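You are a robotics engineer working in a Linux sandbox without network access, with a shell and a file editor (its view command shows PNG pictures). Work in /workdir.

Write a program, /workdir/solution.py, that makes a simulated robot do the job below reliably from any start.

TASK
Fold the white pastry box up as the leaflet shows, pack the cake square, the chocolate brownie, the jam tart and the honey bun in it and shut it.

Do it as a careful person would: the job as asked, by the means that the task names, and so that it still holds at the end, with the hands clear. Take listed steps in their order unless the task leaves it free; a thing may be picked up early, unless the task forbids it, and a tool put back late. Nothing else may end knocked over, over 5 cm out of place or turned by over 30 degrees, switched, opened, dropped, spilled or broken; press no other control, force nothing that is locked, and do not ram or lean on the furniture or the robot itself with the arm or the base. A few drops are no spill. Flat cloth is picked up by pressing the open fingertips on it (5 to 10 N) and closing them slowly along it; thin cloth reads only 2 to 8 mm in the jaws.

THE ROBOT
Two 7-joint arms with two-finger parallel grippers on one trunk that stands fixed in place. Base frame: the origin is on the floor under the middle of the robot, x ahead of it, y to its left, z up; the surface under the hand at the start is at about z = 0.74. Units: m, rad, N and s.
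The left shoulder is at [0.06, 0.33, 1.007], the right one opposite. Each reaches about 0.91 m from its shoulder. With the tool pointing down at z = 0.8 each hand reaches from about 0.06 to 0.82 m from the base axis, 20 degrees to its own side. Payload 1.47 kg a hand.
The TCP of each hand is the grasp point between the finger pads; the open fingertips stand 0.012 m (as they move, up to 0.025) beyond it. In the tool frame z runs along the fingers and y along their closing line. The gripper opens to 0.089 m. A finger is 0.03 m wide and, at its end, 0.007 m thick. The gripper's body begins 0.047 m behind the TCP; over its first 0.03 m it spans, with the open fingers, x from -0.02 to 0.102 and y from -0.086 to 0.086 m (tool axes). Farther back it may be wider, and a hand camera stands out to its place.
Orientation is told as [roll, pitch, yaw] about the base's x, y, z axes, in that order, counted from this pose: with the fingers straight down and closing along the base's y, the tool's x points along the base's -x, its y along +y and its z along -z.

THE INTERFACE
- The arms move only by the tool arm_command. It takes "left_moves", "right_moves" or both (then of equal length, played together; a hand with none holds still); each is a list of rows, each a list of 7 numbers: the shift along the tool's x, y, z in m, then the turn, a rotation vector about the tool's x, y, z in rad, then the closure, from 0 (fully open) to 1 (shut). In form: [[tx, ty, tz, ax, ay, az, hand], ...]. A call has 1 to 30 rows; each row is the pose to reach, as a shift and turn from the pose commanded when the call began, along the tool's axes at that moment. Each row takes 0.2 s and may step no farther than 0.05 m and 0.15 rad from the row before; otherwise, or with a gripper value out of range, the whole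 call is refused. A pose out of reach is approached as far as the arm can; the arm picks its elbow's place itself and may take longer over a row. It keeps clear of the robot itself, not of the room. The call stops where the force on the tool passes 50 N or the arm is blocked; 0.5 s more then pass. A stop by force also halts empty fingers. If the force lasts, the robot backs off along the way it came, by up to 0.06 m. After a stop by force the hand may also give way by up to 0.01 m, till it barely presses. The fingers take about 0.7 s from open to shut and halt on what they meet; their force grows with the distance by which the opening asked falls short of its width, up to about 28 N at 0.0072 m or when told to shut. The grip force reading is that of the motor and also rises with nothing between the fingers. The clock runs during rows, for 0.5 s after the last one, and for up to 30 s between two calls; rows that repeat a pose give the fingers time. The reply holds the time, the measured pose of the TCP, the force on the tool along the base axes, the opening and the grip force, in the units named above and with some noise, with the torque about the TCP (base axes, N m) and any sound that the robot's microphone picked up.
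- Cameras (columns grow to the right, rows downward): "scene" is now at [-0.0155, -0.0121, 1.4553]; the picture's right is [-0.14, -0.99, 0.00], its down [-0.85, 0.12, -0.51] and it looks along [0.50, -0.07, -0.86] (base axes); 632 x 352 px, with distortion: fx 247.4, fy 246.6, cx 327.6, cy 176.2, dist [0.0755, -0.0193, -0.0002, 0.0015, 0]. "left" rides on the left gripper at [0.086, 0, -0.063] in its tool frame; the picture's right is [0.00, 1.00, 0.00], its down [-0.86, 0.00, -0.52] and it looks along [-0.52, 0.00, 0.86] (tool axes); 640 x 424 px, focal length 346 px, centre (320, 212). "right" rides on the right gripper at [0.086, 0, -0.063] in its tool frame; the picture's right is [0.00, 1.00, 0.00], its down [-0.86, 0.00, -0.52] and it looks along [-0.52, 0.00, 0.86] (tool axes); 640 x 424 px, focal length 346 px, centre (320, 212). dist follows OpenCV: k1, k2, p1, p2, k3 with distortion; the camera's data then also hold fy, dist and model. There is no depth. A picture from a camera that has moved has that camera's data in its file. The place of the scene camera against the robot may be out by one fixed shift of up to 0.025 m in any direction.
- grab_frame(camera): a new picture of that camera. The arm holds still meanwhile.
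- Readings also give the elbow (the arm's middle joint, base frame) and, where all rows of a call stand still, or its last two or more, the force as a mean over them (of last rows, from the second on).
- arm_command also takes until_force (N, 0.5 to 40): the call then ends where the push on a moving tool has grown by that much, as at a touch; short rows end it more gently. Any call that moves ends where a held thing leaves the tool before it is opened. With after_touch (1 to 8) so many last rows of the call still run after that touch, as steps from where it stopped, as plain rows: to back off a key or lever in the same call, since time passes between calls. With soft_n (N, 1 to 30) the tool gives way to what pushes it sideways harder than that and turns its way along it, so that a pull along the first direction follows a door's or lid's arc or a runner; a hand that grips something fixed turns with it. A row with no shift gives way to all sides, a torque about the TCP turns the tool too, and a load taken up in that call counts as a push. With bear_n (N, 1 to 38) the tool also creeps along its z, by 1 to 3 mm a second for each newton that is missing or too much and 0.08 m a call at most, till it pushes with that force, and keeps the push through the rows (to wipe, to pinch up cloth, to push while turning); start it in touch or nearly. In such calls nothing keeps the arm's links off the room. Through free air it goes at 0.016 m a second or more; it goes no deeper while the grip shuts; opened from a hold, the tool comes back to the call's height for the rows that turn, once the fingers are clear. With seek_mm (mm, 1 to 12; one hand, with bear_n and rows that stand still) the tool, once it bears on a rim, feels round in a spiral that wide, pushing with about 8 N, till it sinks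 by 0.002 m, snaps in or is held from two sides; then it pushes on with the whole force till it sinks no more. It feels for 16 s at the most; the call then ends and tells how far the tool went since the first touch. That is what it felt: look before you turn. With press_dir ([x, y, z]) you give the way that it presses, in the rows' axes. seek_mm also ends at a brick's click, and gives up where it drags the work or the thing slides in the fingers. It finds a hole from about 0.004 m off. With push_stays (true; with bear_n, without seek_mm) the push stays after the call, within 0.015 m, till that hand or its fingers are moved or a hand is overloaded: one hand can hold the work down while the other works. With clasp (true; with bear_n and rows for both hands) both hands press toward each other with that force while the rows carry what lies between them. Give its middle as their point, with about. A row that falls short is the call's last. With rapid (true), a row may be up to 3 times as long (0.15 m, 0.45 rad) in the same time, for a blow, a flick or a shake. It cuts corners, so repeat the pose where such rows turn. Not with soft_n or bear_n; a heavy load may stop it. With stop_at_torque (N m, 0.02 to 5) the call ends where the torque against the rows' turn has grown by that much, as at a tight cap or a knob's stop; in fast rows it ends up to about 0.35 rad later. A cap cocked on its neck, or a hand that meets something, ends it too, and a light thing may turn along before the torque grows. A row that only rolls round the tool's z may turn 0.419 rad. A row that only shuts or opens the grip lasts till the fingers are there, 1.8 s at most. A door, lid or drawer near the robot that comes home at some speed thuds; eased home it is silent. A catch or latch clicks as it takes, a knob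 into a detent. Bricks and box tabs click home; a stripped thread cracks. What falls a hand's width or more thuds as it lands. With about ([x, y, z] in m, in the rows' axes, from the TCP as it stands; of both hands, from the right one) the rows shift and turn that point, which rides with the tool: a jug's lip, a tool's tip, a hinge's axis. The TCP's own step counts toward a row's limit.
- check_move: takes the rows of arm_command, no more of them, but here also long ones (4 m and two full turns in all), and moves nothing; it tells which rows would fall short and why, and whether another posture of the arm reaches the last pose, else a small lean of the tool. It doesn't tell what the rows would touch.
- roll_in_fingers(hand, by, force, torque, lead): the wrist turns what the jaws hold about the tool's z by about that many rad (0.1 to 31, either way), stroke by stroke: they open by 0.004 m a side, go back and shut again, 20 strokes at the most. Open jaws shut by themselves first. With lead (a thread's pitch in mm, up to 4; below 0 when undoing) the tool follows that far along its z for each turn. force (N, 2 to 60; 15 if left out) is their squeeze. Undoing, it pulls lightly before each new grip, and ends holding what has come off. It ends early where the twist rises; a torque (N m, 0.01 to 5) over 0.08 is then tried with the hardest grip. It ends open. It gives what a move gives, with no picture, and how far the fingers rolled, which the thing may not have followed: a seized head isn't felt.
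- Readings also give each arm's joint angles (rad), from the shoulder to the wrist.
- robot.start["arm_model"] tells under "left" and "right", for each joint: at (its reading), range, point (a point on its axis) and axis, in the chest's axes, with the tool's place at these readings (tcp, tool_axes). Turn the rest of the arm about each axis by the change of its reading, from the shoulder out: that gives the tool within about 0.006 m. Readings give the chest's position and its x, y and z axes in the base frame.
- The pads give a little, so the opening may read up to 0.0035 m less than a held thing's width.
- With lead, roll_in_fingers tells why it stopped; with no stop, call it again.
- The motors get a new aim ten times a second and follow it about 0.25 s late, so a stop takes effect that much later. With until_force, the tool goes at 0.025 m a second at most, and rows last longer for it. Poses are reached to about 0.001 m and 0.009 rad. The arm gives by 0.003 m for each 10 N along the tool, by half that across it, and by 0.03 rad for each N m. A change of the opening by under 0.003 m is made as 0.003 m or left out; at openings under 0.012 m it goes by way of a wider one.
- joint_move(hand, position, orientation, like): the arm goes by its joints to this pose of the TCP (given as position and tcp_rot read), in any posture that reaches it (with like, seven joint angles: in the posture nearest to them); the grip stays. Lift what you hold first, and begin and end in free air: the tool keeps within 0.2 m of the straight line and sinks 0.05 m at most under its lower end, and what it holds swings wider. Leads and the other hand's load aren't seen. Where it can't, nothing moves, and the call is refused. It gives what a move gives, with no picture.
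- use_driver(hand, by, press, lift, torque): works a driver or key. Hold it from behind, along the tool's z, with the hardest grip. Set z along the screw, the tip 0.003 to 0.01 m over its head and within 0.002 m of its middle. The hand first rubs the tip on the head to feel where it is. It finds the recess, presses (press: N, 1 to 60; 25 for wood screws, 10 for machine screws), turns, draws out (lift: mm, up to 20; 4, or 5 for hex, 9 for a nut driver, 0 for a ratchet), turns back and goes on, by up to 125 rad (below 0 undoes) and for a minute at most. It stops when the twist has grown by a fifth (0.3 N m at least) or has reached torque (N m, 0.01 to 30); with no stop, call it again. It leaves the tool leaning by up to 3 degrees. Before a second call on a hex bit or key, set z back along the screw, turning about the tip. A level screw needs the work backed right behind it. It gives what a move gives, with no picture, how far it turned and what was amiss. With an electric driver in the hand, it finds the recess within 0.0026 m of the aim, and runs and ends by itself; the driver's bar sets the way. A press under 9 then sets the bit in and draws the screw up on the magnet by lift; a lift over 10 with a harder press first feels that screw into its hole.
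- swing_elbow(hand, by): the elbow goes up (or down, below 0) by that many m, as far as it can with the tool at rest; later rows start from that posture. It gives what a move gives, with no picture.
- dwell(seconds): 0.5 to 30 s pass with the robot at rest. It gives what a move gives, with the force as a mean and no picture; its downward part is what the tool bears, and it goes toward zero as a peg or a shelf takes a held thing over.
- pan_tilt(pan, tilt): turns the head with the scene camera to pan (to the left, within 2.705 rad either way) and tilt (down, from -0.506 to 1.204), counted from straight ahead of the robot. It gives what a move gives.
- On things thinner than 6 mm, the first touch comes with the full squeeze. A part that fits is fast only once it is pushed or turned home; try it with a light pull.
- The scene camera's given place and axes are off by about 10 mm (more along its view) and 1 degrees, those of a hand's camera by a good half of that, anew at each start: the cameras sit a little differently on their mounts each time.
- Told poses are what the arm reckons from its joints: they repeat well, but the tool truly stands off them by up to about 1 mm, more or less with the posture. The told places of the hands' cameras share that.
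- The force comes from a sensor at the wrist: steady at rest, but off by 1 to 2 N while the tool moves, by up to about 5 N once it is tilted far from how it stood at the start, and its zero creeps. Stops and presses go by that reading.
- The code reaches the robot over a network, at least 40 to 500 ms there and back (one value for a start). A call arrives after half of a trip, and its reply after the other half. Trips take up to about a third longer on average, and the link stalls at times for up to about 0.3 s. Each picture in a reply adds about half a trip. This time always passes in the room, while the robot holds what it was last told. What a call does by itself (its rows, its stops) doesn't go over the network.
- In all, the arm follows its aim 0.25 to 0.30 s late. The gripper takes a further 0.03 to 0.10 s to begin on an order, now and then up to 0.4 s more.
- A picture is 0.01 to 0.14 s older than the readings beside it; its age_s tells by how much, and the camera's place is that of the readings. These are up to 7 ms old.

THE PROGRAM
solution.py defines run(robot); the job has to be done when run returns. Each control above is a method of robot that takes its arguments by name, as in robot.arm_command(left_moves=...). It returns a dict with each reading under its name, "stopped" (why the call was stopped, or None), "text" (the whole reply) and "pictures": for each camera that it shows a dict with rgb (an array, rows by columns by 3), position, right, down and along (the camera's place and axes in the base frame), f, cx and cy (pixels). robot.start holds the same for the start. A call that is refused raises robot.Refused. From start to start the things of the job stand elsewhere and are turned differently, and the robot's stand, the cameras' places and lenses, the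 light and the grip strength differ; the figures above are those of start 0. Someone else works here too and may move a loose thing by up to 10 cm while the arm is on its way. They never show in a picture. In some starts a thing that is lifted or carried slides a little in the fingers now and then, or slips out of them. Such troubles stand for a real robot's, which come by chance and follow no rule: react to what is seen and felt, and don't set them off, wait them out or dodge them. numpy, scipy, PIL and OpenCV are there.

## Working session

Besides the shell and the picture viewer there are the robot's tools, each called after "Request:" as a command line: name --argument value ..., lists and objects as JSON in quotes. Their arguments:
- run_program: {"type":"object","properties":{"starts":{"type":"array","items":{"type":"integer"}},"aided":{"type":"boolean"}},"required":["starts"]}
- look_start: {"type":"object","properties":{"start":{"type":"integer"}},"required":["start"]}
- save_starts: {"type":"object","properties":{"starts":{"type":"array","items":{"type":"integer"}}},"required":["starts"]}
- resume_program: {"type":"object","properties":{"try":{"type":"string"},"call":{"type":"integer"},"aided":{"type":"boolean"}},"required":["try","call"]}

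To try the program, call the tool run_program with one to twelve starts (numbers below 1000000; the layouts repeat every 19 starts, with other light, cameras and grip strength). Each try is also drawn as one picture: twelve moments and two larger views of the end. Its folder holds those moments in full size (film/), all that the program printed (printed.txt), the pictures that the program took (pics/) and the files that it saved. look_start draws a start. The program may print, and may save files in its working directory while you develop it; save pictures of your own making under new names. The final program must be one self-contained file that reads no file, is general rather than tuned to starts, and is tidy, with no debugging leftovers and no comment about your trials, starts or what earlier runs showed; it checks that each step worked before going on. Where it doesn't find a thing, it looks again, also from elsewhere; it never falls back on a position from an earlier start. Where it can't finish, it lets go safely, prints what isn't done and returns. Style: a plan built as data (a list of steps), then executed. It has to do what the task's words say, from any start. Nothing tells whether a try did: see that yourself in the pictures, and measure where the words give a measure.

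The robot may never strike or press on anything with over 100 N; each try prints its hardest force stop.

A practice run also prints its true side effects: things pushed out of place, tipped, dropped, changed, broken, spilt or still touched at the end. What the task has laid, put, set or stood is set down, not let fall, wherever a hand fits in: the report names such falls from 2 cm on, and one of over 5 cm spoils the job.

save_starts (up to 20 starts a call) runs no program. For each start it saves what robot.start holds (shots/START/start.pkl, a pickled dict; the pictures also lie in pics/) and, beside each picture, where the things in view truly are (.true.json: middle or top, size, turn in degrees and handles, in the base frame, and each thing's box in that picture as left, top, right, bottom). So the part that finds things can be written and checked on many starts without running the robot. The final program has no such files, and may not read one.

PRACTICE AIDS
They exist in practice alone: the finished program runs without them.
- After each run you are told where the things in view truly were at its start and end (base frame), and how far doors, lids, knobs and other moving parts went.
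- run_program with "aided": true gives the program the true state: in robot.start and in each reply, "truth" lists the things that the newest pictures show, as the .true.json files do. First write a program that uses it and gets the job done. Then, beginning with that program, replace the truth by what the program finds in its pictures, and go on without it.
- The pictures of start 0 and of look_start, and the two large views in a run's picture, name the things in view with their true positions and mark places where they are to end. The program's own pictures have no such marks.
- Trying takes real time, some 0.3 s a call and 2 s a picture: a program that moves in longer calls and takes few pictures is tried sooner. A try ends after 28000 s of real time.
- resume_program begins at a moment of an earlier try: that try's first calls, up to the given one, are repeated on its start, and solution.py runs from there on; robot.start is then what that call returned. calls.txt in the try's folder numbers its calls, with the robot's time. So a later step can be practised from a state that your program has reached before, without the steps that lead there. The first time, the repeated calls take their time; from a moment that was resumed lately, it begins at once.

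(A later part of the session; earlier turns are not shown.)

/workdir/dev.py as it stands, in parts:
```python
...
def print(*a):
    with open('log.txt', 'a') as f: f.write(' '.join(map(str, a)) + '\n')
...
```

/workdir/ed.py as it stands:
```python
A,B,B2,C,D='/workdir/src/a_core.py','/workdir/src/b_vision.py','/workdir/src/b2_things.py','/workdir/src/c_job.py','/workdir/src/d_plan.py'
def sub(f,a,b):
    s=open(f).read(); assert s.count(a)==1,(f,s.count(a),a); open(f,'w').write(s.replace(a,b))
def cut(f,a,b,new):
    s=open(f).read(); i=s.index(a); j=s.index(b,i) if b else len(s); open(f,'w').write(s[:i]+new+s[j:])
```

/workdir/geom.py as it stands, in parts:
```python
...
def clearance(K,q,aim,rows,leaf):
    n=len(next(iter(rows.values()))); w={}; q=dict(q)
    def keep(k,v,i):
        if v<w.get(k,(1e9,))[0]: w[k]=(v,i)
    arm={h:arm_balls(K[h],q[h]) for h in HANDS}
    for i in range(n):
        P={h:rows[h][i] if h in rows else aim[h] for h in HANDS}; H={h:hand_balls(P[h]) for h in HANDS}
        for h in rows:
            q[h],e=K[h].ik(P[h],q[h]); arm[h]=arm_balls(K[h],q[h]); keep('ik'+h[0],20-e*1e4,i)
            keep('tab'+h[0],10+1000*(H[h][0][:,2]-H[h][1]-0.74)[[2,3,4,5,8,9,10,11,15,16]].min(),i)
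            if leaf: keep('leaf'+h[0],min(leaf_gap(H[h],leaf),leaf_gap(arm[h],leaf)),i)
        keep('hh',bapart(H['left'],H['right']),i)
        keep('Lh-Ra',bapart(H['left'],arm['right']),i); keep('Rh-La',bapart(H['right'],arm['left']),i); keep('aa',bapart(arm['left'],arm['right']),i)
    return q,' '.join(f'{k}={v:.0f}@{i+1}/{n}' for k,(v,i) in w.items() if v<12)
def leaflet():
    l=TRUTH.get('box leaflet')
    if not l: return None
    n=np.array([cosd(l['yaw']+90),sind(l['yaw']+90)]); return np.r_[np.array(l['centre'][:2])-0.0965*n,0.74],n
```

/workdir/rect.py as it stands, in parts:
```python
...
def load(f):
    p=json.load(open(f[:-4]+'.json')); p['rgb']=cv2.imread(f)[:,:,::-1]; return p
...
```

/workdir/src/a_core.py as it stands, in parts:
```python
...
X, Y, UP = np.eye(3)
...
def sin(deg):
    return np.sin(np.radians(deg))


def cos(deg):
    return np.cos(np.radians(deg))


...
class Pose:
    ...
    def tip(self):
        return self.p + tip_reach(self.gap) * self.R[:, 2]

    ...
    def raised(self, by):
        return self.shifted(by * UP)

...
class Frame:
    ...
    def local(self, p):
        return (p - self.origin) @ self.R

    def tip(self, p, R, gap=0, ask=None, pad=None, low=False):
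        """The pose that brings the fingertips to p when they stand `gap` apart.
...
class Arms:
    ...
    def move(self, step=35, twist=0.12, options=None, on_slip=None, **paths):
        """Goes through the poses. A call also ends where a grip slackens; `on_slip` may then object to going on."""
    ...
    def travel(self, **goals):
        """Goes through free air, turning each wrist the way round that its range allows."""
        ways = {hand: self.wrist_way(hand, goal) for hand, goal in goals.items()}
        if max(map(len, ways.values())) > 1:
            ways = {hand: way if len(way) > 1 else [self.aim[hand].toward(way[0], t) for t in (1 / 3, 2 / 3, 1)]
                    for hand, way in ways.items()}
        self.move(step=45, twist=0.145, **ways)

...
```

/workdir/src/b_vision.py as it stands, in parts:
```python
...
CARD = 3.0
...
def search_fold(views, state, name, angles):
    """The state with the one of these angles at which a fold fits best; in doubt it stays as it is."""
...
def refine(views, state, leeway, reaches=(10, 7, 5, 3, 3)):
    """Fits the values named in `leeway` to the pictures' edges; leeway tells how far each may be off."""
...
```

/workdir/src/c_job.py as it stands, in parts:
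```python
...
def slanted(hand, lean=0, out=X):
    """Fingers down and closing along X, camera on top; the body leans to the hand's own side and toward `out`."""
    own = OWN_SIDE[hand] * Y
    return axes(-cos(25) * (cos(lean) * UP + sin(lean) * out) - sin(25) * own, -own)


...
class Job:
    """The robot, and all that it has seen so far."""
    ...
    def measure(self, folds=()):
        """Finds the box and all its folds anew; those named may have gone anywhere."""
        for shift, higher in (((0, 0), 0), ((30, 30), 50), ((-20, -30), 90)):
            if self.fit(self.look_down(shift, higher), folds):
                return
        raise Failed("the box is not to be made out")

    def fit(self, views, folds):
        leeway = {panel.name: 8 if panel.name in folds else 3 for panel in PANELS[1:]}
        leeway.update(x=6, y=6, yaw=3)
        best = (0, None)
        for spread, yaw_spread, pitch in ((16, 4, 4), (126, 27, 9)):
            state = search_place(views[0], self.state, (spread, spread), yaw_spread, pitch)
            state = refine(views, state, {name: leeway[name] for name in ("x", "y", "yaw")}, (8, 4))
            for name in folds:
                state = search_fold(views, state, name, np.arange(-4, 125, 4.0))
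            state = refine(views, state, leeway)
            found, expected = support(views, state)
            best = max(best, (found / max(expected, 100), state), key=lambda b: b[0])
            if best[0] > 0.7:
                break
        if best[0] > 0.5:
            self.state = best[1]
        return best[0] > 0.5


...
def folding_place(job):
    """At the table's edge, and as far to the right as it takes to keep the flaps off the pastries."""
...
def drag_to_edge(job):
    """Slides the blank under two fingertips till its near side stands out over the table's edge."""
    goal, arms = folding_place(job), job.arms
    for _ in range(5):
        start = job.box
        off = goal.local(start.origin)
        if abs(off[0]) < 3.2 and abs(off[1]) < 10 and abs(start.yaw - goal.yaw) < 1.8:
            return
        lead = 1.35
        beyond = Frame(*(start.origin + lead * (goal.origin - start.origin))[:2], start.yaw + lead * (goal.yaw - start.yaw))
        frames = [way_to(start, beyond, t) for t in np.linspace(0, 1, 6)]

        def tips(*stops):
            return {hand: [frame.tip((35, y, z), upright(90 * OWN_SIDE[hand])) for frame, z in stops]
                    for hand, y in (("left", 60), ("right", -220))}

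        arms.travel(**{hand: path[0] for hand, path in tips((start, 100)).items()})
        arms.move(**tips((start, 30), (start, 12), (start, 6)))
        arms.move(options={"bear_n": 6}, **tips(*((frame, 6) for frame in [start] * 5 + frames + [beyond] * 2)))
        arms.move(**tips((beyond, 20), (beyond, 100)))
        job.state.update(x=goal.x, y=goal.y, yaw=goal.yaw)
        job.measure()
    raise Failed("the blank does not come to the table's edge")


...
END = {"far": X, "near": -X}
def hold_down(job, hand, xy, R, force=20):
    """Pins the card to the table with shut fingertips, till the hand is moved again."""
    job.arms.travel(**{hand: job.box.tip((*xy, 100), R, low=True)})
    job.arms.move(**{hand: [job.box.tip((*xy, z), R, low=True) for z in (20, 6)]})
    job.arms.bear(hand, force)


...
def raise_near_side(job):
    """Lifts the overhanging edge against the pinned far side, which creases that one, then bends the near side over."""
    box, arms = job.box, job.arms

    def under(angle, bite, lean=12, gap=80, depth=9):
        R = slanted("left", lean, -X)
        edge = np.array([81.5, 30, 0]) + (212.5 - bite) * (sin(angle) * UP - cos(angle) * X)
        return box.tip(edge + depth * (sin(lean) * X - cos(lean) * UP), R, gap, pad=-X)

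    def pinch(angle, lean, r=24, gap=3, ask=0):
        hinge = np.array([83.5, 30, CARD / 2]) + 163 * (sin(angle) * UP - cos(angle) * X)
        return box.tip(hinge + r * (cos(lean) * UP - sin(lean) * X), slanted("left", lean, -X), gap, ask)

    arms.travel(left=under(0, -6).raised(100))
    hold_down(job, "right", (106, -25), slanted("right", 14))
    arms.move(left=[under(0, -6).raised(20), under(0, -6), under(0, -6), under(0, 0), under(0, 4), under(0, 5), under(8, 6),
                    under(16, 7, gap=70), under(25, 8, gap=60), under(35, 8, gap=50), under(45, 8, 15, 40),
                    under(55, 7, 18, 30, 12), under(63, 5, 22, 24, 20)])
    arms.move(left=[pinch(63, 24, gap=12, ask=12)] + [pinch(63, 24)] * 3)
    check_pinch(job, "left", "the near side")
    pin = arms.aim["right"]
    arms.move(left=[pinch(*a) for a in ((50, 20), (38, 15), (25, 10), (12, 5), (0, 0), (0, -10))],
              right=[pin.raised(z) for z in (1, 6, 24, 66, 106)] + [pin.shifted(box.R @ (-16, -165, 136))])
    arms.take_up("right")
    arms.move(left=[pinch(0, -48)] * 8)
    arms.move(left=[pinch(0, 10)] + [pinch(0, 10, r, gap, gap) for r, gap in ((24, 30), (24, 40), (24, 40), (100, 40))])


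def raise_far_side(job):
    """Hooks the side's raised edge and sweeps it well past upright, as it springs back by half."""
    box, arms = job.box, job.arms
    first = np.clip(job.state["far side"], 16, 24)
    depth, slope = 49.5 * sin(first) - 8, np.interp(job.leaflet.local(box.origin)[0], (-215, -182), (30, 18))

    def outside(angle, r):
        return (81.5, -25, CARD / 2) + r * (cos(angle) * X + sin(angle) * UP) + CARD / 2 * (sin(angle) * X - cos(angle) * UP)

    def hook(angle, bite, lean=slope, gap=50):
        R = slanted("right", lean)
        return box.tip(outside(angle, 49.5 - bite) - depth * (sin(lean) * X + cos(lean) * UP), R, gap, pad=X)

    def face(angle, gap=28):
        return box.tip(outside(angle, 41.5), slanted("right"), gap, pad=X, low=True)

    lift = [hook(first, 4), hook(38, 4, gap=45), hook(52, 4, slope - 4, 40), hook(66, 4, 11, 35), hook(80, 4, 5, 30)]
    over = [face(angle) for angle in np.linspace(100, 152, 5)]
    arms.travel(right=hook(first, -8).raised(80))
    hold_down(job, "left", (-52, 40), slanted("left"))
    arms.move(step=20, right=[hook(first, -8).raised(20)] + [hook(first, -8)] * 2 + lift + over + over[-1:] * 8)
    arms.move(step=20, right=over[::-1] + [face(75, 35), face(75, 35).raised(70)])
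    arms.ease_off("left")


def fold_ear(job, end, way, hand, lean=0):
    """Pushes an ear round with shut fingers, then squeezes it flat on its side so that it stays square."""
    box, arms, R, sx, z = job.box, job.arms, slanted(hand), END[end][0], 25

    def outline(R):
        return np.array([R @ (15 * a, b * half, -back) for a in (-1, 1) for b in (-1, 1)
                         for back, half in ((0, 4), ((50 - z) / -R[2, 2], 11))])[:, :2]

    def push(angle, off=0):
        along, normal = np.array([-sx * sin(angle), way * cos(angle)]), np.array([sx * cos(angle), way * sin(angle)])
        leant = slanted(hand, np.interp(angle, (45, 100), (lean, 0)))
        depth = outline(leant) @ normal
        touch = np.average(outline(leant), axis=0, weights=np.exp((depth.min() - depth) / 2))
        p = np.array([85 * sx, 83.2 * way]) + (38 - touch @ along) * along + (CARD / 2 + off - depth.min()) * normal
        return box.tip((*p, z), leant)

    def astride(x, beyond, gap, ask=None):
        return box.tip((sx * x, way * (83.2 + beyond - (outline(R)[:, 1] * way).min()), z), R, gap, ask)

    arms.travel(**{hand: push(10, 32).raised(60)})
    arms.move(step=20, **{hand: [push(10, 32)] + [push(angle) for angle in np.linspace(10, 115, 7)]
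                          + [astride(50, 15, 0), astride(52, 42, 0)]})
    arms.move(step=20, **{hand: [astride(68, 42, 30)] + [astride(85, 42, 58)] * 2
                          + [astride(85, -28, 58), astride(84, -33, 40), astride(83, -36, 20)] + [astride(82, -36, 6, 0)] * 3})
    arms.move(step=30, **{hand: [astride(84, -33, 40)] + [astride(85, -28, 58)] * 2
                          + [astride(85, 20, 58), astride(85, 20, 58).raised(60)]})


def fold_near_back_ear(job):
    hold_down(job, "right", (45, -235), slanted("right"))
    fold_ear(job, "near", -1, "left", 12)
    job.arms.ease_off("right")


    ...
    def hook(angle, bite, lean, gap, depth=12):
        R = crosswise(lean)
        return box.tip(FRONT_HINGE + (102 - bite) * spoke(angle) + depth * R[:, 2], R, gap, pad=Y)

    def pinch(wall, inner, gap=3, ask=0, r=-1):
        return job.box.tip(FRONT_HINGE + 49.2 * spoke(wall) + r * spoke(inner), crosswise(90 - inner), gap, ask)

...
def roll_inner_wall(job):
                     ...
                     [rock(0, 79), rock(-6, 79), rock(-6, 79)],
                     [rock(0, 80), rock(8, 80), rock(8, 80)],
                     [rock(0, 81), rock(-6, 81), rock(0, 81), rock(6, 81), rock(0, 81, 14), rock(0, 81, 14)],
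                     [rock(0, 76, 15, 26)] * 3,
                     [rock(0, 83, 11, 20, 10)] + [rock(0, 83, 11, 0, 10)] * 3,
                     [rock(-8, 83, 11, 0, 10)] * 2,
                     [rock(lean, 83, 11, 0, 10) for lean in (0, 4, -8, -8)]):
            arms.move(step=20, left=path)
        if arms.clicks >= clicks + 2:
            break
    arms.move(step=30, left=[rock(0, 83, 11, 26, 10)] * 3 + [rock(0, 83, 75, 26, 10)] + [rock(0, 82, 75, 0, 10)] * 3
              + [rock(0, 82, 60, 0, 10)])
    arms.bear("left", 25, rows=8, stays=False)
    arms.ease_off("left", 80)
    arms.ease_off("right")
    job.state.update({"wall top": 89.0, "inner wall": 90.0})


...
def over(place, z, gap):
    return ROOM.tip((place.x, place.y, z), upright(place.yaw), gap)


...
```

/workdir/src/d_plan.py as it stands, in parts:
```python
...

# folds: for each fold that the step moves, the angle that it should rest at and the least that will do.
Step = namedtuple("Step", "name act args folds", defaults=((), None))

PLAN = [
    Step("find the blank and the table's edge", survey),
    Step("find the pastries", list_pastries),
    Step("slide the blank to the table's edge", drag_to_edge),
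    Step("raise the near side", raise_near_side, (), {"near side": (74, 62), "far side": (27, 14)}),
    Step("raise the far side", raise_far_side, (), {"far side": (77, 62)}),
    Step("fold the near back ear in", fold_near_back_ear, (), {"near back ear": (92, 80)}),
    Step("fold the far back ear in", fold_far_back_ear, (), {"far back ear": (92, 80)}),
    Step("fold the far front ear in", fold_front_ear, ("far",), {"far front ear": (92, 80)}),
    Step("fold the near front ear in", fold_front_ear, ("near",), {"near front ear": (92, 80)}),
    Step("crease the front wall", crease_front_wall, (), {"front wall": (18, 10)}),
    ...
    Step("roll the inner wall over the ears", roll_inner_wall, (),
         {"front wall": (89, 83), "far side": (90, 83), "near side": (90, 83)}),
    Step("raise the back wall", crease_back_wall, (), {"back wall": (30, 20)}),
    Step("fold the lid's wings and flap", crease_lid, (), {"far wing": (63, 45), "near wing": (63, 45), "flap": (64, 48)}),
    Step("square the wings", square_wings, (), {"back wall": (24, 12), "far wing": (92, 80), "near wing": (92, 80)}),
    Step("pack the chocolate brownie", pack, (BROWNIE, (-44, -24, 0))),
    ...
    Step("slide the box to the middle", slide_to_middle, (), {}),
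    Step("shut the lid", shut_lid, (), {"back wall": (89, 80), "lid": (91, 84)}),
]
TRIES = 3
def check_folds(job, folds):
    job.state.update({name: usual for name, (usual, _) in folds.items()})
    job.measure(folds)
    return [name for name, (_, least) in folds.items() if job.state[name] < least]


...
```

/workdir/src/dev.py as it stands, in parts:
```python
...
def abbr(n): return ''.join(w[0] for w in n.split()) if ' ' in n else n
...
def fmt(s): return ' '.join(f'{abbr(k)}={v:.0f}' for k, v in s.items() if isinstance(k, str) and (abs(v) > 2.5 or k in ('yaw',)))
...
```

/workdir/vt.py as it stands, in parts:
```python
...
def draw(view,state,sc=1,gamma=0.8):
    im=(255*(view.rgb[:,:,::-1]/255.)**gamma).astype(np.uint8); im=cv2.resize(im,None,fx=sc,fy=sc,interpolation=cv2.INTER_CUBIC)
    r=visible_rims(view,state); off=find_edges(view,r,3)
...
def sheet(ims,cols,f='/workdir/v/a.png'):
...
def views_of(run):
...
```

```bash
cd /workdir; ./lg 053_start17 13 14 | cut -c1-150; ./lg 058_start16 13 14 | cut -c1-150; ./lg 058_start17 13 | cut -c1-150; diff <(sed -n '/^def square_wings/,/^def /p' runs/053_start17/solution.py) <(sed -n '/^def square_wings/,/^def /p' src/c_job.py)
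```

```text
== 13 fold the lid's wings and flap after call 149 t=334.5
   150 crease_lid:22 L[0,83,89]F[0,0,0]g39/0 R[61,-200,330]F[0,0,0]g0/20  d[-1,-1]+0 
   151 crease_lid:23 L[-1,84,16]F[0,0,1]g10/24  d[-1,1]-1 
   152 crease_lid:26 L[-1,94,17]F[0,0,0]g10/24 tilt=34 d[0,16]+0 
   153 crease_lid:27 L[0,93,15]F[-1,2,12]g10/24  d[0,16]+0 
   154 crease_lid:29 R[112,-134,367]F[0,0,0]g80/0  d[0,16]+0 
   155 crease_lid:30 R[104,-104,266]F[1,-1,1]g3/21  d[0,16]+0 
   156 crease_lid:33 R[63,-82,273]F[1,-1,1]g3/21 fw=122 d[1,15]+0 
   157 crease_lid:34 R[97,-96,378]F[1,0,0]g30/0 fw=63 d[0,15]+0 
   158 crease_lid:29 R[-111,-134,366]F[0,-1,0]g80/0  d[0,15]-1 
   159 crease_lid:30 R[-103,-104,265]F[1,-1,0]g3/21  d[0,15]-1 
   160 crease_lid:33 R[-62,-81,272]F[-2,0,1]g3/21 nw=122 d[2,15]+0 
   161 crease_lid:34 R[-96,-96,378]F[0,0,0]g30/0 nw=63 d[1,15]+0 
   162 crease_lid:36 R[1,-135,366]F[0,-1,0]g87/0  d[1,16]-1 
   163 crease_lid:37 R[0,-119,318]F[1,-1,0]g3/21  d[1,16]-1 
   164 crease_lid:40 L[2,83,16]F[-1,3,10]g10/24 R[1,-293,71]F[0,-2,1]g3/21 lid=-0 flap=69 tilt=0 d[2,0]+0 
   165 crease_lid:42 R[1,-280,65]F[0,-1,1]g3/22 flap=125 d[1,0]+0 
   166 crease_lid:43 R[1,-269,188]F[1,0,0]g40/0 flap=65 d[2,0]+0 
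   167 crease_lid:45 L[-2,84,104]F[0,0,0]g30/0  d[2,0]+0 
   168 look_down:4 L[-2,84,188]F[0,0,0]g89/0 R[11,-141,300]F[1,-1,0]g88/0  d[2,0]+0 
  true fs=90 ns=91 ffe=90 nfe=90 fbe=90 nbe=91 fw=89 wt=89 iw=90 flap=65 x=413 y=-149 yaw=0 | err fbe=-3.9
== 14 square the wings after call 170 t=405.2
   171 square_wings:13 L[-1,-138,106]F[0,0,0]g0/19 R[111,-280,191]F[1,-1,0]g0/20 bw=26 d[0,-1]-0 
   172 square_wings:14 L[0,-159,5]F[-2,4,9]g0/20 bw=21 tilt=21 d[0,-8]-0 
   173 square_wings:15 L[0,-159,4]F[-5,9,20]g0/19  d[0,-8]-0 
   174 square_wings:18 R[128,-240,103]F[1,-1,0]g0/20  d[0,-9]-0 
   175 square_wings:19 R[50,-242,13]F[1,0,8]g0/18 fw=172 d[1,-9]-0 
   176 square_wings:22 R[105,-241,108]F[1,-1,0]g0/19 fw=92 d[1,-9]-0 
   177 square_wings:18 R[-127,-241,102]F[1,-1,0]g0/20  d[1,-9]-0 
   178 square_wings:19 R[-46,-242,13]F[-3,0,11]g0/18 nw=172 d[1,-10]-0 
   179 square_wings:22 R[-103,-241,108]F[1,-1,0]g0/19 nw=92 d[1,-10]-0 
   180 square_wings:24 R[0,-279,220]F[1,-1,0]g0/20  d[1,-10]-0 
   181 square_wings:25 L[0,-138,108]F[0,0,1]g0/19 bw=23 tilt=0 d[1,-2]-0 
   182 look_down:4 L[0,83,194]F[0,0,0]g88/0 R[10,-144,279]F[1,-1,0]g89/0  d[1,-2]-0 
  true fs=90 ns=91 ffe=90 nfe=90 fw=89 wt=89 iw=90 fw=92 nw=92 flap=64 x=414 y=-150 yaw=0 | err fw=-5.1 nw=-4.8
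  CHEAT ['far wing']
== 13 fold the lid's wings and flap after call 162 t=366.8
   163 crease_lid:45 L[0,82,90]F[0,1,0]g39/0 R[61,-200,330]F[0,0,0]g0/22  d[0,-1]-0 
   164 crease_lid:46 L[0,83,17]F[0,1,0]g10/28  d[1,0]-0 
   165 crease_lid:49 L[-1,94,17]F[0,1,-2]g10/28 tilt=35 d[-1,16]+0 
   166 crease_lid:51 L[0,92,15]F[-3,4,12]g10/28  d[0,15]+0 
   167 fold_wing:8 R[112,-140,364]F[0,0,0]g80/0  d[0,15]+0 
   168 fold_wing:9 R[105,-107,264]F[0,-1,1]g3/24 fw=4 d[0,15]+0 
   169 fold_wing:12 R[63,-87,271]F[0,-1,2]g3/25 fw=122 d[1,14]+0 
   170 fold_wing:13 R[97,-102,377]F[0,0,0]g30/0 fw=63 d[1,14]+0 
   171 fold_wing:8 R[-111,-142,364]F[0,0,0]g80/0  d[1,14]+0 
   172 fold_wing:9 R[-104,-108,264]F[0,0,0]g3/25  d[1,14]-1 
   173 fold_wing:12 R[-62,-87,271]F[0,0,1]g3/24 nw=121 d[1,13]+0 
   174 fold_wing:13 R[-96,-105,377]F[0,0,0]g30/0 nw=62 d[1,14]-1 
   175 fold_flap:7 R[1,-141,364]F[0,0,0]g88/0  d[1,14]-1 
   176 fold_flap:8 R[1,-125,316]F[1,0,2]g3/25  d[1,14]-1 
   177 fold_flap:10 L[1,82,16]F[-1,3,12]g10/28 R[1,-294,71]F[2,-2,1]g3/25 flap=69 tilt=0 d[1,-1]+0 
   178 fold_flap:13 R[0,-283,65]F[2,-3,1]g3/25 flap=125 d[1,-1]+0 
   179 fold_flap:14 R[1,-271,188]F[0,0,0]g40/0 flap=65 d[1,-1]+0 
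   180 crease_lid:59 L[-1,85,102]F[0,0,-1]g30/0  d[1,0]+0 
   181 look_down:4 L[-1,83,194]F[0,0,0]g89/0 R[10,-142,294]F[0,0,0]g89/0  d[1,0]+0 
  true fs=90 ns=91 ffe=90 nfe=90 fw=89 wt=90 iw=89 fw=63 flap=65 x=395 y=-213 yaw=0 | err nfe=14.9
== 14 square the wings after call 183 t=436.0
   184 square_wings:13 L[-1,-139,114]F[0,1,-1]g0/23 R[71,-280,189]F[0,0,0]g0/22  d[0,-1]+0 
   185 square_wings:14 L[-1,-158,6]F[0,1,-1]g0/23 bw=21 tilt=19 d[0,-7]+0 
   186 square_wings:15 L[1,-162,3]F[-3,8,18]g0/22 tilt=22 d[1,-11]+0 
   187 square_wings:18 R[118,-240,103]F[0,0,0]g0/21  d[1,-11]+0 
   188 square_wings:19 R[48,-241,13]F[1,0,9]g0/22 fw=172 d[2,-12]-1 
   189 square_wings:22 R[104,-241,107]F[0,0,0]g0/21 fw=80 d[2,-12]-1 
   190 square_wings:18 R[-118,-241,102]F[0,0,0]g0/21  d[2,-12]-1 
   191 square_wings:19 R[-48,-242,13]F[-6,1,14]g0/21 nw=172 d[2,-12]-1 
   192 square_wings:22 R[-102,-241,107]F[0,0,0]g0/21 nw=91 d[3,-12]-1 
   193 square_wings:24 R[2,-279,220]F[0,0,0]g0/21  d[3,-12]-1 
   194 square_wings:25 L[0,-137,102]F[0,1,0]g0/22 bw=24 tilt=0 d[2,-2]-1 
   195 look_down:4 L[0,83,194]F[0,0,0]g89/0 R[11,-144,280]F[0,0,0]g88/0  d[2,-2]-1 
  true fs=90 ns=91 ffe=90 nfe=90 fw=89 wt=90 iw=89 fw=80 nw=91 flap=64 x=397 y=-214 yaw=-1 | err nfe=14.9
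   198 square_wings:13 L[0,-144,109]F[0,0,0]g0/23 R[71,-280,189]F[0,1,0]g0/23  d[0,-1]-0 
   199 square_wings:14 L[0,-159,6]F[0,1,0]g0/23 bw=22 tilt=20 d[0,-7]-0 
   200 square_wings:15 L[1,-162,3]F[-4,9,18]g0/23 tilt=22 d[1,-10]-0 
   201 square_wings:18 R[112,-241,107]F[0,0,0]g0/22  d[1,-10]-0 
   202 square_wings:19 R[48,-242,13]F[1,1,9]g0/23 fw=172 d[1,-10]-0 
   203 square_wings:22 R[105,-240,108]F[0,0,0]g0/22 fw=86 d[1,-10]-0 
   204 square_wings:18 R[-105,-241,108]F[0,0,0]g0/23  d[2,-11]-0 
   205 square_wings:19 R[-47,-242,13]F[-5,1,11]g0/22 nw=172 d[2,-11]-0 
   206 square_wings:22 R[-103,-241,108]F[0,0,0]g0/23 nw=98 d[2,-11]-0 
   207 square_wings:24 R[1,-280,221]F[0,0,0]g0/22  d[2,-11]-0 
   208 square_wings:25 L[-1,-142,98]F[0,0,-1]g0/23 bw=24 tilt=0 d[1,-1]-0 
   209 look_down:4 L[-1,83,194]F[0,1,-1]g89/0 R[12,-144,280]F[0,0,0]g89/0  d[1,-1]-0 
  true fs=90 ns=91 ffe=90 nfe=90 fw=89 wt=90 iw=89 fw=86 nw=98 flap=64 x=398 y=-214 yaw=-1 | err nfe=15.0
== 13 fold the lid's wings and flap after call 160 t=349.1
   161 crease_lid:45 L[0,83,90]F[0,0,0]g40/0 R[61,-201,331]F[0,0,0]g0/20  d[-1,-1]-0 
   162 crease_lid:46 L[0,84,17]F[0,0,0]g10/24  d[0,1]-0 
   163 crease_lid:49 L[0,94,18]F[1,0,0]g10/24 tilt=35 d[-1,16]+0 
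   164 crease_lid:51 L[1,93,16]F[-3,4,12]g10/25  d[-1,16]+0 
   165 fold_wing:8 R[112,-132,368]F[1,0,0]g80/0  d[0,16]+0 
   166 fold_wing:9 R[104,-102,266]F[1,-1,1]g3/21  d[0,16]+0 
   167 fold_wing:12 R[62,-80,273]F[2,0,1]g3/21 fw=122 d[0,15]+0 
   168 fold_wing:13 R[96,-93,379]F[1,0,0]g30/0 fw=63 d[0,15]+0 
   169 fold_wing:8 R[-112,-132,367]F[0,0,0]g80/0  d[0,15]-1 
   170 fold_wing:9 R[-104,-102,267]F[0,0,0]g3/21 nw=2 d[0,15]-1 
   171 fold_wing:12 R[-63,-81,273]F[-1,0,0]g3/21 nw=121 d[1,15]+0 
   172 fold_wing:13 R[-97,-94,379]F[1,0,0]g30/0 nw=63 d[1,15]+0 
   173 fold_flap:7 R[0,-130,368]F[1,0,0]g87/0  d[1,15]-1 
   174 fold_flap:8 R[0,-118,319]F[1,0,0]g3/21  d[1,15]-1 
   175 fold_flap:10 L[2,83,17]F[0,3,10]g10/24 R[1,-293,70]F[0,-3,1]g3/21 flap=70 tilt=0 d[1,0]+0 
   176 fold_flap:13 R[1,-280,65]F[1,0,1]g3/22 flap=125 d[1,0]+0 
   177 fold_flap:14 R[0,-270,188]F[1,0,0]g40/0 flap=64 d[1,0]+0 
   178 crease_lid:59 L[-3,85,103]F[0,0,0]g30/0  d[1,1]+0 
   179 look_down:4 L[0,82,193]F[1,0,0]g89/0 R[10,-142,301]F[1,-1,0]g89/0  d[1,1]+0 
  true fs=90 ns=90 ffe=90 nfe=90 fbe=90 nbe=90 fw=89 wt=89 iw=90 flap=64 x=412 y=-159 yaw=0 | err nfe=15.8
1c1
< def square_wings(job, ends=tuple(END)):
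---
> def square_wings(job):
11c11
<                        slanted("right"), low=True)
---
>                        slanted("right", -8, END[end]), low=True)
14c14
<     arms.travel(left=pinning[0].raised(60), right=box.tip((110, -280, 190), slanted("right")))
---
>     arms.travel(left=pinning[0].raised(60), right=box.tip((70, -280, 190), slanted("right")))
17c17
<     for end in ends:
---
>     for end in END:
19,20c19,20
<         arms.travel(right=at_wing(end, first, 28).raised(70))
<         arms.move(step=20, right=[at_wing(end, first, 28), at_wing(end, first)]
---
>         arms.travel(right=at_wing(end, first, 20).raised(70))
>         arms.move(step=20, right=[at_wing(end, first, 20), at_wing(end, first)]
```

```bash
cd /workdir; cat > t8.py <<'EOF'
# t8.py RUN step... : the last two views of these steps, with the state that the next step began with
from vt import *
ims=[]
for a in sys.argv[1:]:
    run,step=a.split(':'); D=views_of(run); J=[]
    with open(glob.glob(f'runs/{run}')[0]+'/jobs.pkl','rb') as f:
        while True:
            try: J.append(pickle.load(f))
            except EOFError: break
    V=[d for d in D if d['tag']==step][-2:]
    st=dict([j for j in J if j[1]==int(step)+1][0][2]['state']); print(a,fmt(st))
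    for d in V: ims.append(draw(d['view'],st))
sheet(ims,2)
EOF
python3 t8.py 058_start7:5 058_start6:5
```

```text
058_start7:5 fs=73 ns=72 nbe=84 nw=-3 x=463 y=-279 yaw=-12
058_start6:5 fs=75 ns=76 nbe=92 x=426 y=-35 yaw=-16
```

View /workdir/v/a.png

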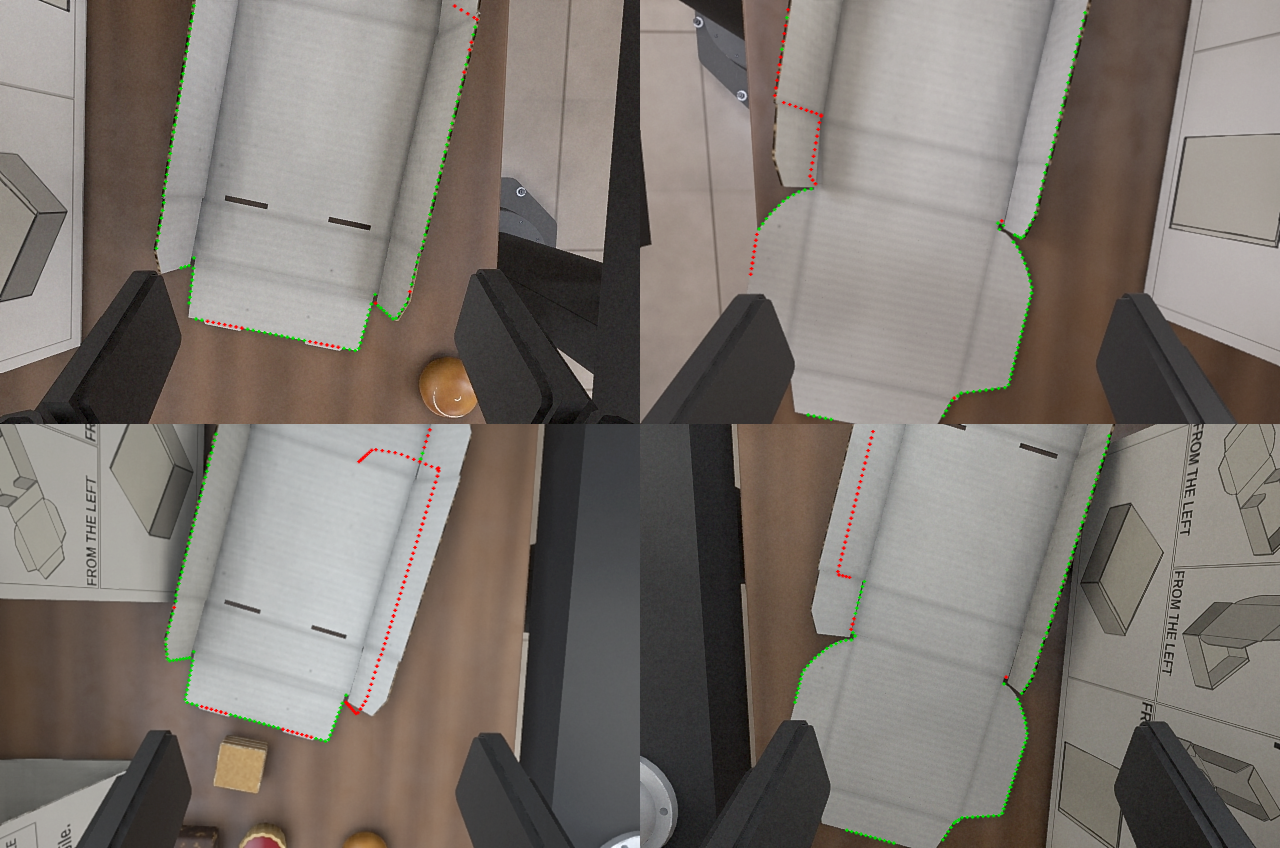

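```bash
cd /workdir
cat > /tmp/e2.py <<'EOF'
import sys; sys.path.insert(0,'/workdir')
from ed import *
cut(C,"def fold_ear(job, end, way, hand, lean=0):","    arms.move(step=20, **{hand: [astride(68",'''def fold_ear(job, end, way, hand):
    """Pushes an ear round with shut fingers, then squeezes it flat on its side so that it stays square."""
    box, arms, R, sx, z = job.box, job.arms, slanted(hand), END[end][0], 25
    shaft = (50 - z) / -R[2, 2]
    outline = np.array([R @ (15 * a, b * half, -back) for a in (-1, 1) for b in (-1, 1)
                        for back, half in ((0, 4), (shaft, 11))])[:, :2]
    lead = -(outline[:, 1] * way).min()

    def push(angle, off=0):
        along, normal = np.array([-sx * sin(angle), way * cos(angle)]), np.array([sx * cos(angle), way * sin(angle)])
        depth = outline @ normal
        touch = np.average(outline, axis=0, weights=np.exp((depth.min() - depth) / 2))
        p = np.array([85 * sx, 83.2 * way]) + (38 - touch @ along) * along + (CARD / 2 + off - depth.min()) * normal
        return box.tip((*p, z), R)

    def astride(x, beyond, gap, ask=None):
        return box.tip((sx * x, way * (83.2 + beyond + lead), z), R, gap, ask)

    ready = push(10, 14 + 49 * cos(job.state[end + " side"]))
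    arms.travel(**{hand: ready.raised(60)})
    arms.move(step=20, **{hand: [ready] + [push(angle) for angle in np.linspace(10, 115, 7)]
                          + [astride(50, 15, 0), astride(52, 42, 0)]})
''')
sub(C,'fold_ear(job, "near", -1, "left", 12)','fold_ear(job, "near", -1, "left")')
sub(C,'''    arms.travel(right=hook(first, -8).raised(80))
    hold_down(job, "left", (-52, 40), slanted("left"))
    arms.move(step=20, right=[hook(first, -8).raised(20)] + [hook(first, -8)] * 2 + lift + over + over[-1:] * 8)
''','''    ready = box.tip((138, -25, 9), slanted("right", slope - 10), 56, pad=X)
    arms.travel(right=ready.raised(80))
    hold_down(job, "left", (-48, 50), slanted("left"))
    arms.move(step=20, right=[ready.raised(20), ready, ready, hook(first, -4)] + lift + over + over[-1:] * 8)
''')
sub(C,'arms.move(options={"bear_n": 6}, **tips(','arms.move(step=20, options={"bear_n": 6}, **tips(')
sub(C,'slanted("right", -8, END[end]), low=True)','slanted("right", -8 if off >= 20 else 0, END[end]), low=True)')
# near side: slide inward while pinched
sub(C,'''        return box.tip(hinge + r * (cos(lean) * UP - sin(lean) * X), slanted("left", lean, -X), gap, ask)''',
'''        return job.box.tip(hinge + r * (cos(lean) * UP - sin(lean) * X), slanted("left", lean, -X), gap, ask)''')
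sub(C,'''    arms.move(left=[pinch(0, 10)] + [pinch(0, 10, r''','''    clear_of_right_arm = np.interp(box.y, (-280, -230), (348, 320))
    job.state["x"] += max(0, min(clear_of_right_arm - box.x, -job.leaflet.local(box.origin)[0] - 190))
    arms.move(left=[pinch(0, 10)] * 2 + [pinch(0, 10, r''')
sub(C,'''            for name in folds:
                state = search_fold(views, state, name, np.arange(-4, 125, 4.0))
            state = refine(views, state, leeway)
''','''            for _ in range(2 if folds else 1):
                for name in folds:
                    state = search_fold(views, state, name, np.arange(-4, 125, 4.0))
                state = refine(views, state, leeway)
''')
sub(C,'''    job.state.update({"wall top": 89.0, "inner wall": 90.0})
''','''    if arms.clicks >= clicks + 2:
        job.state.update({"wall top": 89.0, "inner wall": 90.0})
''')
cut(D,"# folds: for each","    Step(\"find the blank","""# folds: for each fold that the step moves, the angle that it should rest at and the least that will do.
# A fold that cameras can't make out has no angle given; the step itself then tells where it is.
Step = namedtuple("Step", "name act args folds", defaults=((), None))
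SIDE, EAR = (73, 45), (92, 80)

PLAN = [
""")
sub(D,'{"near back ear": (92, 80)}','{"near side": SIDE, "near back ear": EAR}')
sub(D,'{"far back ear": (92, 80)}','{"far side": SIDE, "far back ear": EAR}')
sub(D,'{"far front ear": (92, 80)}','{"far side": SIDE, "far front ear": EAR}')
sub(D,'{"near front ear": (92, 80)}','{"near side": SIDE, "near front ear": EAR}')
sub(D,'{"front wall": (89, 83), "far side": (90, 83), "near side": (90, 83)}','{"front wall": (89, 83), "inner wall": (None, 60), "far side": (90, 83), "near side": (90, 83)}')
sub(D,'"far wing": (92, 80), "near wing": (92, 80)}','"far wing": (92, 76), "near wing": (92, 76)}')
sub(D,'{"back wall": (89, 80), "lid": (91, 84)}),','\n         {"back wall": (89, 80), "lid": (91, 84), "far wing": (90, 65), "near wing": (90, 65), "flap": (86, 55)}),')
sub(D,'shut_lid, (), \n','shut_lid, (),\n')
sub(D,'''    job.state.update({name: usual for name, (usual, _) in folds.items()})
    job.measure(folds)
''','''    expected = {name: usual for name, (usual, _) in folds.items() if usual}
    job.state.update(expected)
    job.measure(expected)
''')
sub(C,'''    goal, arms = folding_place(job), job.arms
    for _ in range(5):
        start = job.box
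''','''    goal, arms = folding_place(job), job.arms
    for _ in range(5):
        job.measure()
        start = job.box
''')
sub(C,'''        job.state.update(x=goal.x, y=goal.y, yaw=goal.yaw)
        job.measure()
''','''        job.state.update(x=goal.x, y=goal.y, yaw=goal.yaw)
''')
sub(C,'''    for _ in range(5):
        job.measure()
''','''    for _ in range(6):
        job.measure()
''')
EOF
python3 /tmp/e2.py; OMP_NUM_THREADS=1 python3 sim.py | cut -c1-300 | grep -v '^ *$' | grep -B1 '^  '
cat > t11.py <<'EOF'
# t11.py RUN... : refit the last views of each step offline
from vt import *
exec(open('src/c_job.py').read()); exec(open('src/d_plan.py').read())
for a in sys.argv[1:]:
    run,*steps=a.split(':'); D=views_of(run); J={}
    with open(glob.glob(f'runs/{run}')[0]+'/jobs.pkl','rb') as f:
        while True:
            try: j=pickle.load(f); J[j[1]]=j[2]['state']
            except EOFError: break
    for i,step in enumerate(PLAN):
        V=[d for d in D if d['tag']==str(i)]
        if not step.folds or not V or steps and str(i) not in steps: continue
        job=Job.__new__(Job); job.state=dict(J[i]); exp={n:u for n,(u,_) in step.folds.items() if u}
        if i in(10,13,19) and i+1 in J: job.state.update({k:J[i+1][k] for k in('x','y','yaw')})
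        if i==11 and i+1 in J: job.state.update({'wall top':89,'inner wall':90})
        for k in range(0,len(V)-1,2):
            job.state.update(exp); t0=time.time(); ok=job.fit([d['view'] for d in V[k:k+2]],exp); t={**V[k]['true'],**V[k+1]['true']}
            err={k:job.state[k]-v for k,v in t.items() if k in job.state}
            print(run,i,ok,f'{time.time()-t0:.1f}s',' '.join(f'{abbr(n)}={job.state[n]:.0f}' for n in exp),'| err',' '.join(f'{abbr(k)}={v:.0f}' for k,v in err.items() if abs(v)>(2.5 if k in('x','y') else 1.2 if k=='yaw' else 6)))
EOF
python3 t11.py 058_start6:5:6:7:8:11 058_start7:5:11 058_start17:5 058_start16
```

```text
## 0 edge 226 box 388,-248 work y -235 pack 410,-197 leaf 0.549 calls,rows [197, 1691]
   10.raise_fron:18 hh=-1@3/5 ; 10.raise_fron:19 hh=-3@1/3 
## 1 edge 255 box 439,-166 work y -201 pack 420,-160 leaf 0.579 calls,rows [197, 1698]
   10.raise_fron:18 hh=-1@3/5 ; 10.raise_fron:19 hh=-3@1/3 
## 2 edge 255 box 454,-206 work y -206 pack 420,-160 leaf 0.600 calls,rows [197, 1695]
   10.raise_fron:18 hh=-1@3/5 ; 10.raise_fron:19 hh=-3@1/3 
## 3 edge 255 box 426,-116 work y -116 pack 420,-116 leaf 0.579 calls,rows [197, 1714]
   10.raise_fron:18 hh=-1@3/5 ; 10.raise_fron:19 hh=-3@1/3 
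## 4 edge 205 box 393,-148 work y -153 pack 420,-153 leaf 0.564 calls,rows [197, 1699]
   10.raise_fron:18 hh=-1@3/5 ; 10.raise_fron:19 hh=-3@1/3 
## 5 edge 205 box 375,-214 work y -214 pack 409,-160 leaf 0.560 calls,rows [197, 1676]
   10.raise_fron:18 hh=-1@3/5 ; 10.raise_fron:19 hh=-3@1/3 
## 6 edge 205 box 318,-4 work y -60 pack 345,-60 leaf 0.503 calls,rows [197, 1692]
   10.raise_fron:18 hh=-1@3/5 ; 10.raise_fron:19 hh=-3@1/3 ; 15.pack:10 leafl=3@1/3 
## 7 edge 305 box 520,-183 work y -283 pack 420,-213 leaf 0.653 calls,rows [197, 1703]
   10.raise_fron:18 hh=-1@3/5 ; 10.raise_fron:19 hh=-3@1/3 
## 8 edge 205 box 368,-248 work y -220 pack 388,-168 leaf 0.528 calls,rows [197, 1700]
   10.raise_fron:18 hh=-1@3/5 ; 10.raise_fron:19 hh=-3@1/3 
## 9 edge 255 box 443,-153 work y -203 pack 420,-160 leaf 0.604 calls,rows [197, 1706]
   10.raise_fron:18 hh=-1@3/5 ; 10.raise_fron:19 hh=-3@1/3 
## 10 edge 225 box 362,-235 work y -220 pack 417,-160 leaf 0.560 calls,rows [197, 1682]
   10.raise_fron:18 hh=-1@3/5 ; 10.raise_fron:19 hh=-3@1/3 
## 11 edge 256 box 396,-165 work y -165 pack 420,-160 leaf 0.595 calls,rows [197, 1708]
   10.raise_fron:18 hh=-1@3/5 ; 10.raise_fron:19 hh=-3@1/3 
## 12 edge 305 box 462,-34 work y -60 pack 420,-60 leaf 0.622 calls,rows [197, 1699]
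   10.raise_fron:18 hh=-1@3/5 ; 10.raise_fron:19 hh=-3@1/3 
## 13 edge 255 box 417,-251 work y -220 pack 420,-160 leaf 0.573 calls,rows [197, 1696]
   10.raise_fron:18 hh=-1@3/5 ; 10.raise_fron:19 hh=-3@1/3 
## 14 edge 255 box 403,-147 work y -147 pack 420,-147 leaf 0.579 calls,rows [197, 1689]
   10.raise_fron:18 hh=-1@3/5 ; 10.raise_fron:19 hh=-3@1/3 
## 15 edge 305 box 503,-200 work y -210 pack 420,-160 leaf 0.665 calls,rows [197, 1692]
   10.raise_fron:18 hh=-1@3/5 ; 10.raise_fron:19 hh=-3@1/3 
## 16 edge 205 box 382,-308 work y -285 pack 392,-214 leaf 0.540 calls,rows [197, 1701]
   10.raise_fron:18 hh=-1@3/5 ; 10.raise_fron:19 hh=-3@1/3 
## 17 edge 205 box 383,-165 work y -175 pack 409,-160 leaf 0.551 calls,rows [197, 1697]
   10.raise_fron:18 hh=-1@3/5 ; 10.raise_fron:19 hh=-3@1/3 
## 18 edge 305 box 480,-140 work y -140 pack 420,-140 leaf 0.628 calls,rows [197, 1714]
   10.raise_fron:18 hh=-1@3/5 ; 10.raise_fron:19 hh=-3@1/3 
058_start6 5 True 1.0s ns=47 nbe=2 | err 
058_start6 5 True 1.0s ns=49 nbe=7 | err 
058_start6 5 True 0.4s ns=49 nbe=6 | err 
058_start6 6 True 1.0s fs=76 fbe=90 | err nbe=89
058_start6 7 True 1.1s fs=74 ffe=108 | err ffe=17 nbe=89
058_start6 8 True 1.1s ns=50 nfe=-1 | err nbe=89
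058_start6 8 True 0.4s ns=50 nfe=0 | err nbe=89
058_start6 11 False 1.5s fw=89 fs=90 ns=90 | err fs=13 ns=41 nfe=94 nbe=89 fw=62 x=18 y=38 yaw=2
058_start6 11 False 1.5s fw=89 fs=90 ns=90 | err fs=13 ns=41 nfe=94 nbe=89 fw=62 x=18 y=38 yaw=2
058_start6 11 False 1.5s fw=89 fs=90 ns=90 | err fs=13 ns=41 nfe=94 nbe=89 fw=62 x=18 y=38 yaw=2
058_start6 11 False 1.4s fw=89 fs=90 ns=90 | err fs=13 ns=41 nfe=94 nbe=89 fw=73 wt=7 y=46
058_start6 11 False 1.4s fw=89 fs=90 ns=90 | err fs=13 ns=41 nfe=94 nbe=89 fw=73 wt=7 y=46
058_start6 11 False 1.4s fw=89 fs=90 ns=90 | err fs=13 ns=41 nfe=94 nbe=89 fw=73 wt=7 y=46
058_start6 11 False 1.4s fw=89 fs=90 ns=90 | err fs=13 ns=41 nfe=94 nbe=89 fw=73 wt=9 x=-18 y=52
058_start6 11 False 1.6s fw=89 fs=90 ns=90 | err fs=13 ns=41 nfe=94 nbe=89 fw=73 wt=9 x=-18 y=52
058_start6 11 False 1.6s fw=89 fs=90 ns=90 | err fs=13 ns=41 nfe=94 nbe=89 fw=73 wt=9 x=-18 y=52
058_start7 5 True 1.0s ns=56 nbe=5 | err 
058_start7 5 True 0.4s ns=73 nbe=9 | err 
058_start7 11 False 1.2s fw=89 fs=90 ns=90 | err fs=16 ns=23 nfe=14 nbe=77 fw=63 x=10 y=43 yaw=2
058_start7 11 False 1.3s fw=89 fs=90 ns=90 | err fs=16 ns=23 nfe=14 nbe=77 fw=63 x=10 y=43 yaw=2
058_start7 11 False 1.3s fw=89 fs=90 ns=90 | err fs=16 ns=23 nfe=14 nbe=77 fw=63 x=10 y=43 yaw=2
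058_start17 5 True 0.9s ns=46 nbe=5 | err 
058_start17 5 True 0.4s ns=61 nbe=91 | err 
058_start16 3 True 0.4s ns=74 fs=31 | err 
058_start16 4 True 0.3s fs=14 | err 
058_start16 4 True 0.3s fs=77 | err 
058_start16 5 True 0.9s ns=57 nbe=4 | err 
058_start16 5 True 0.4s ns=70 nbe=91 | err 
058_start16 6 True 0.4s fs=75 fbe=89 | err 
058_start16 7 True 0.4s fs=76 ffe=90 | err 
058_start16 8 True 0.4s ns=72 nfe=102 | err nfe=11
058_start16 9 True 0.3s fw=19 | err nfe=12
058_start16 10 True 0.4s fw=47 wt=43 | err nfe=10
058_start16 11 True 0.6s fw=88 fs=91 ns=90 | err nfe=14
058_start16 12 True 0.3s bw=29 | err nfe=16
058_start16 13 True 0.4s fw=62 nw=61 flap=64 | err nfe=15
058_start16 14 True 0.5s bw=23 fw=79 nw=85 | err nfe=15
058_start16 14 True 0.6s bw=22 fw=85 nw=96 | err nfe=15
058_start16 20 True 0.8s bw=85 lid=93 fw=77 nw=74 flap=60 | err nfe=18 fw=-11 nw=-23 flap=-27
```

```bash
cd /workdir; python3 - <<'EOF'
from ed import *
sub(D,'"far wing": (90, 65), "near wing": (90, 65), "flap": (86, 55)','"far wing": (90, 55), "near wing": (90, 55), "flap": (86, 45)')
EOF
sed -i "s/    return q,' '.join(f'{k}={v:.0f}@{i+1}\/{n}' for k,(v,i) in w.items() if v<12)/    return q,' '.join(f'{k}={v:.0f}@{i+1}\/{n}' for k,(v,i) in w.items() if v<(12 if k!='hh' else -4))/" geom.py; grep -n "v<" geom.py; ./mk dev cheat=0
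```

```text
47:        if v<w.get(k,(1e9,))[0]: w[k]=(v,i)
57:    return q,' '.join(f'{k}={v:.0f}@{i+1}/{n}' for k,(v,i) in w.items() if v<(12 if k!='hh' else -4))
```

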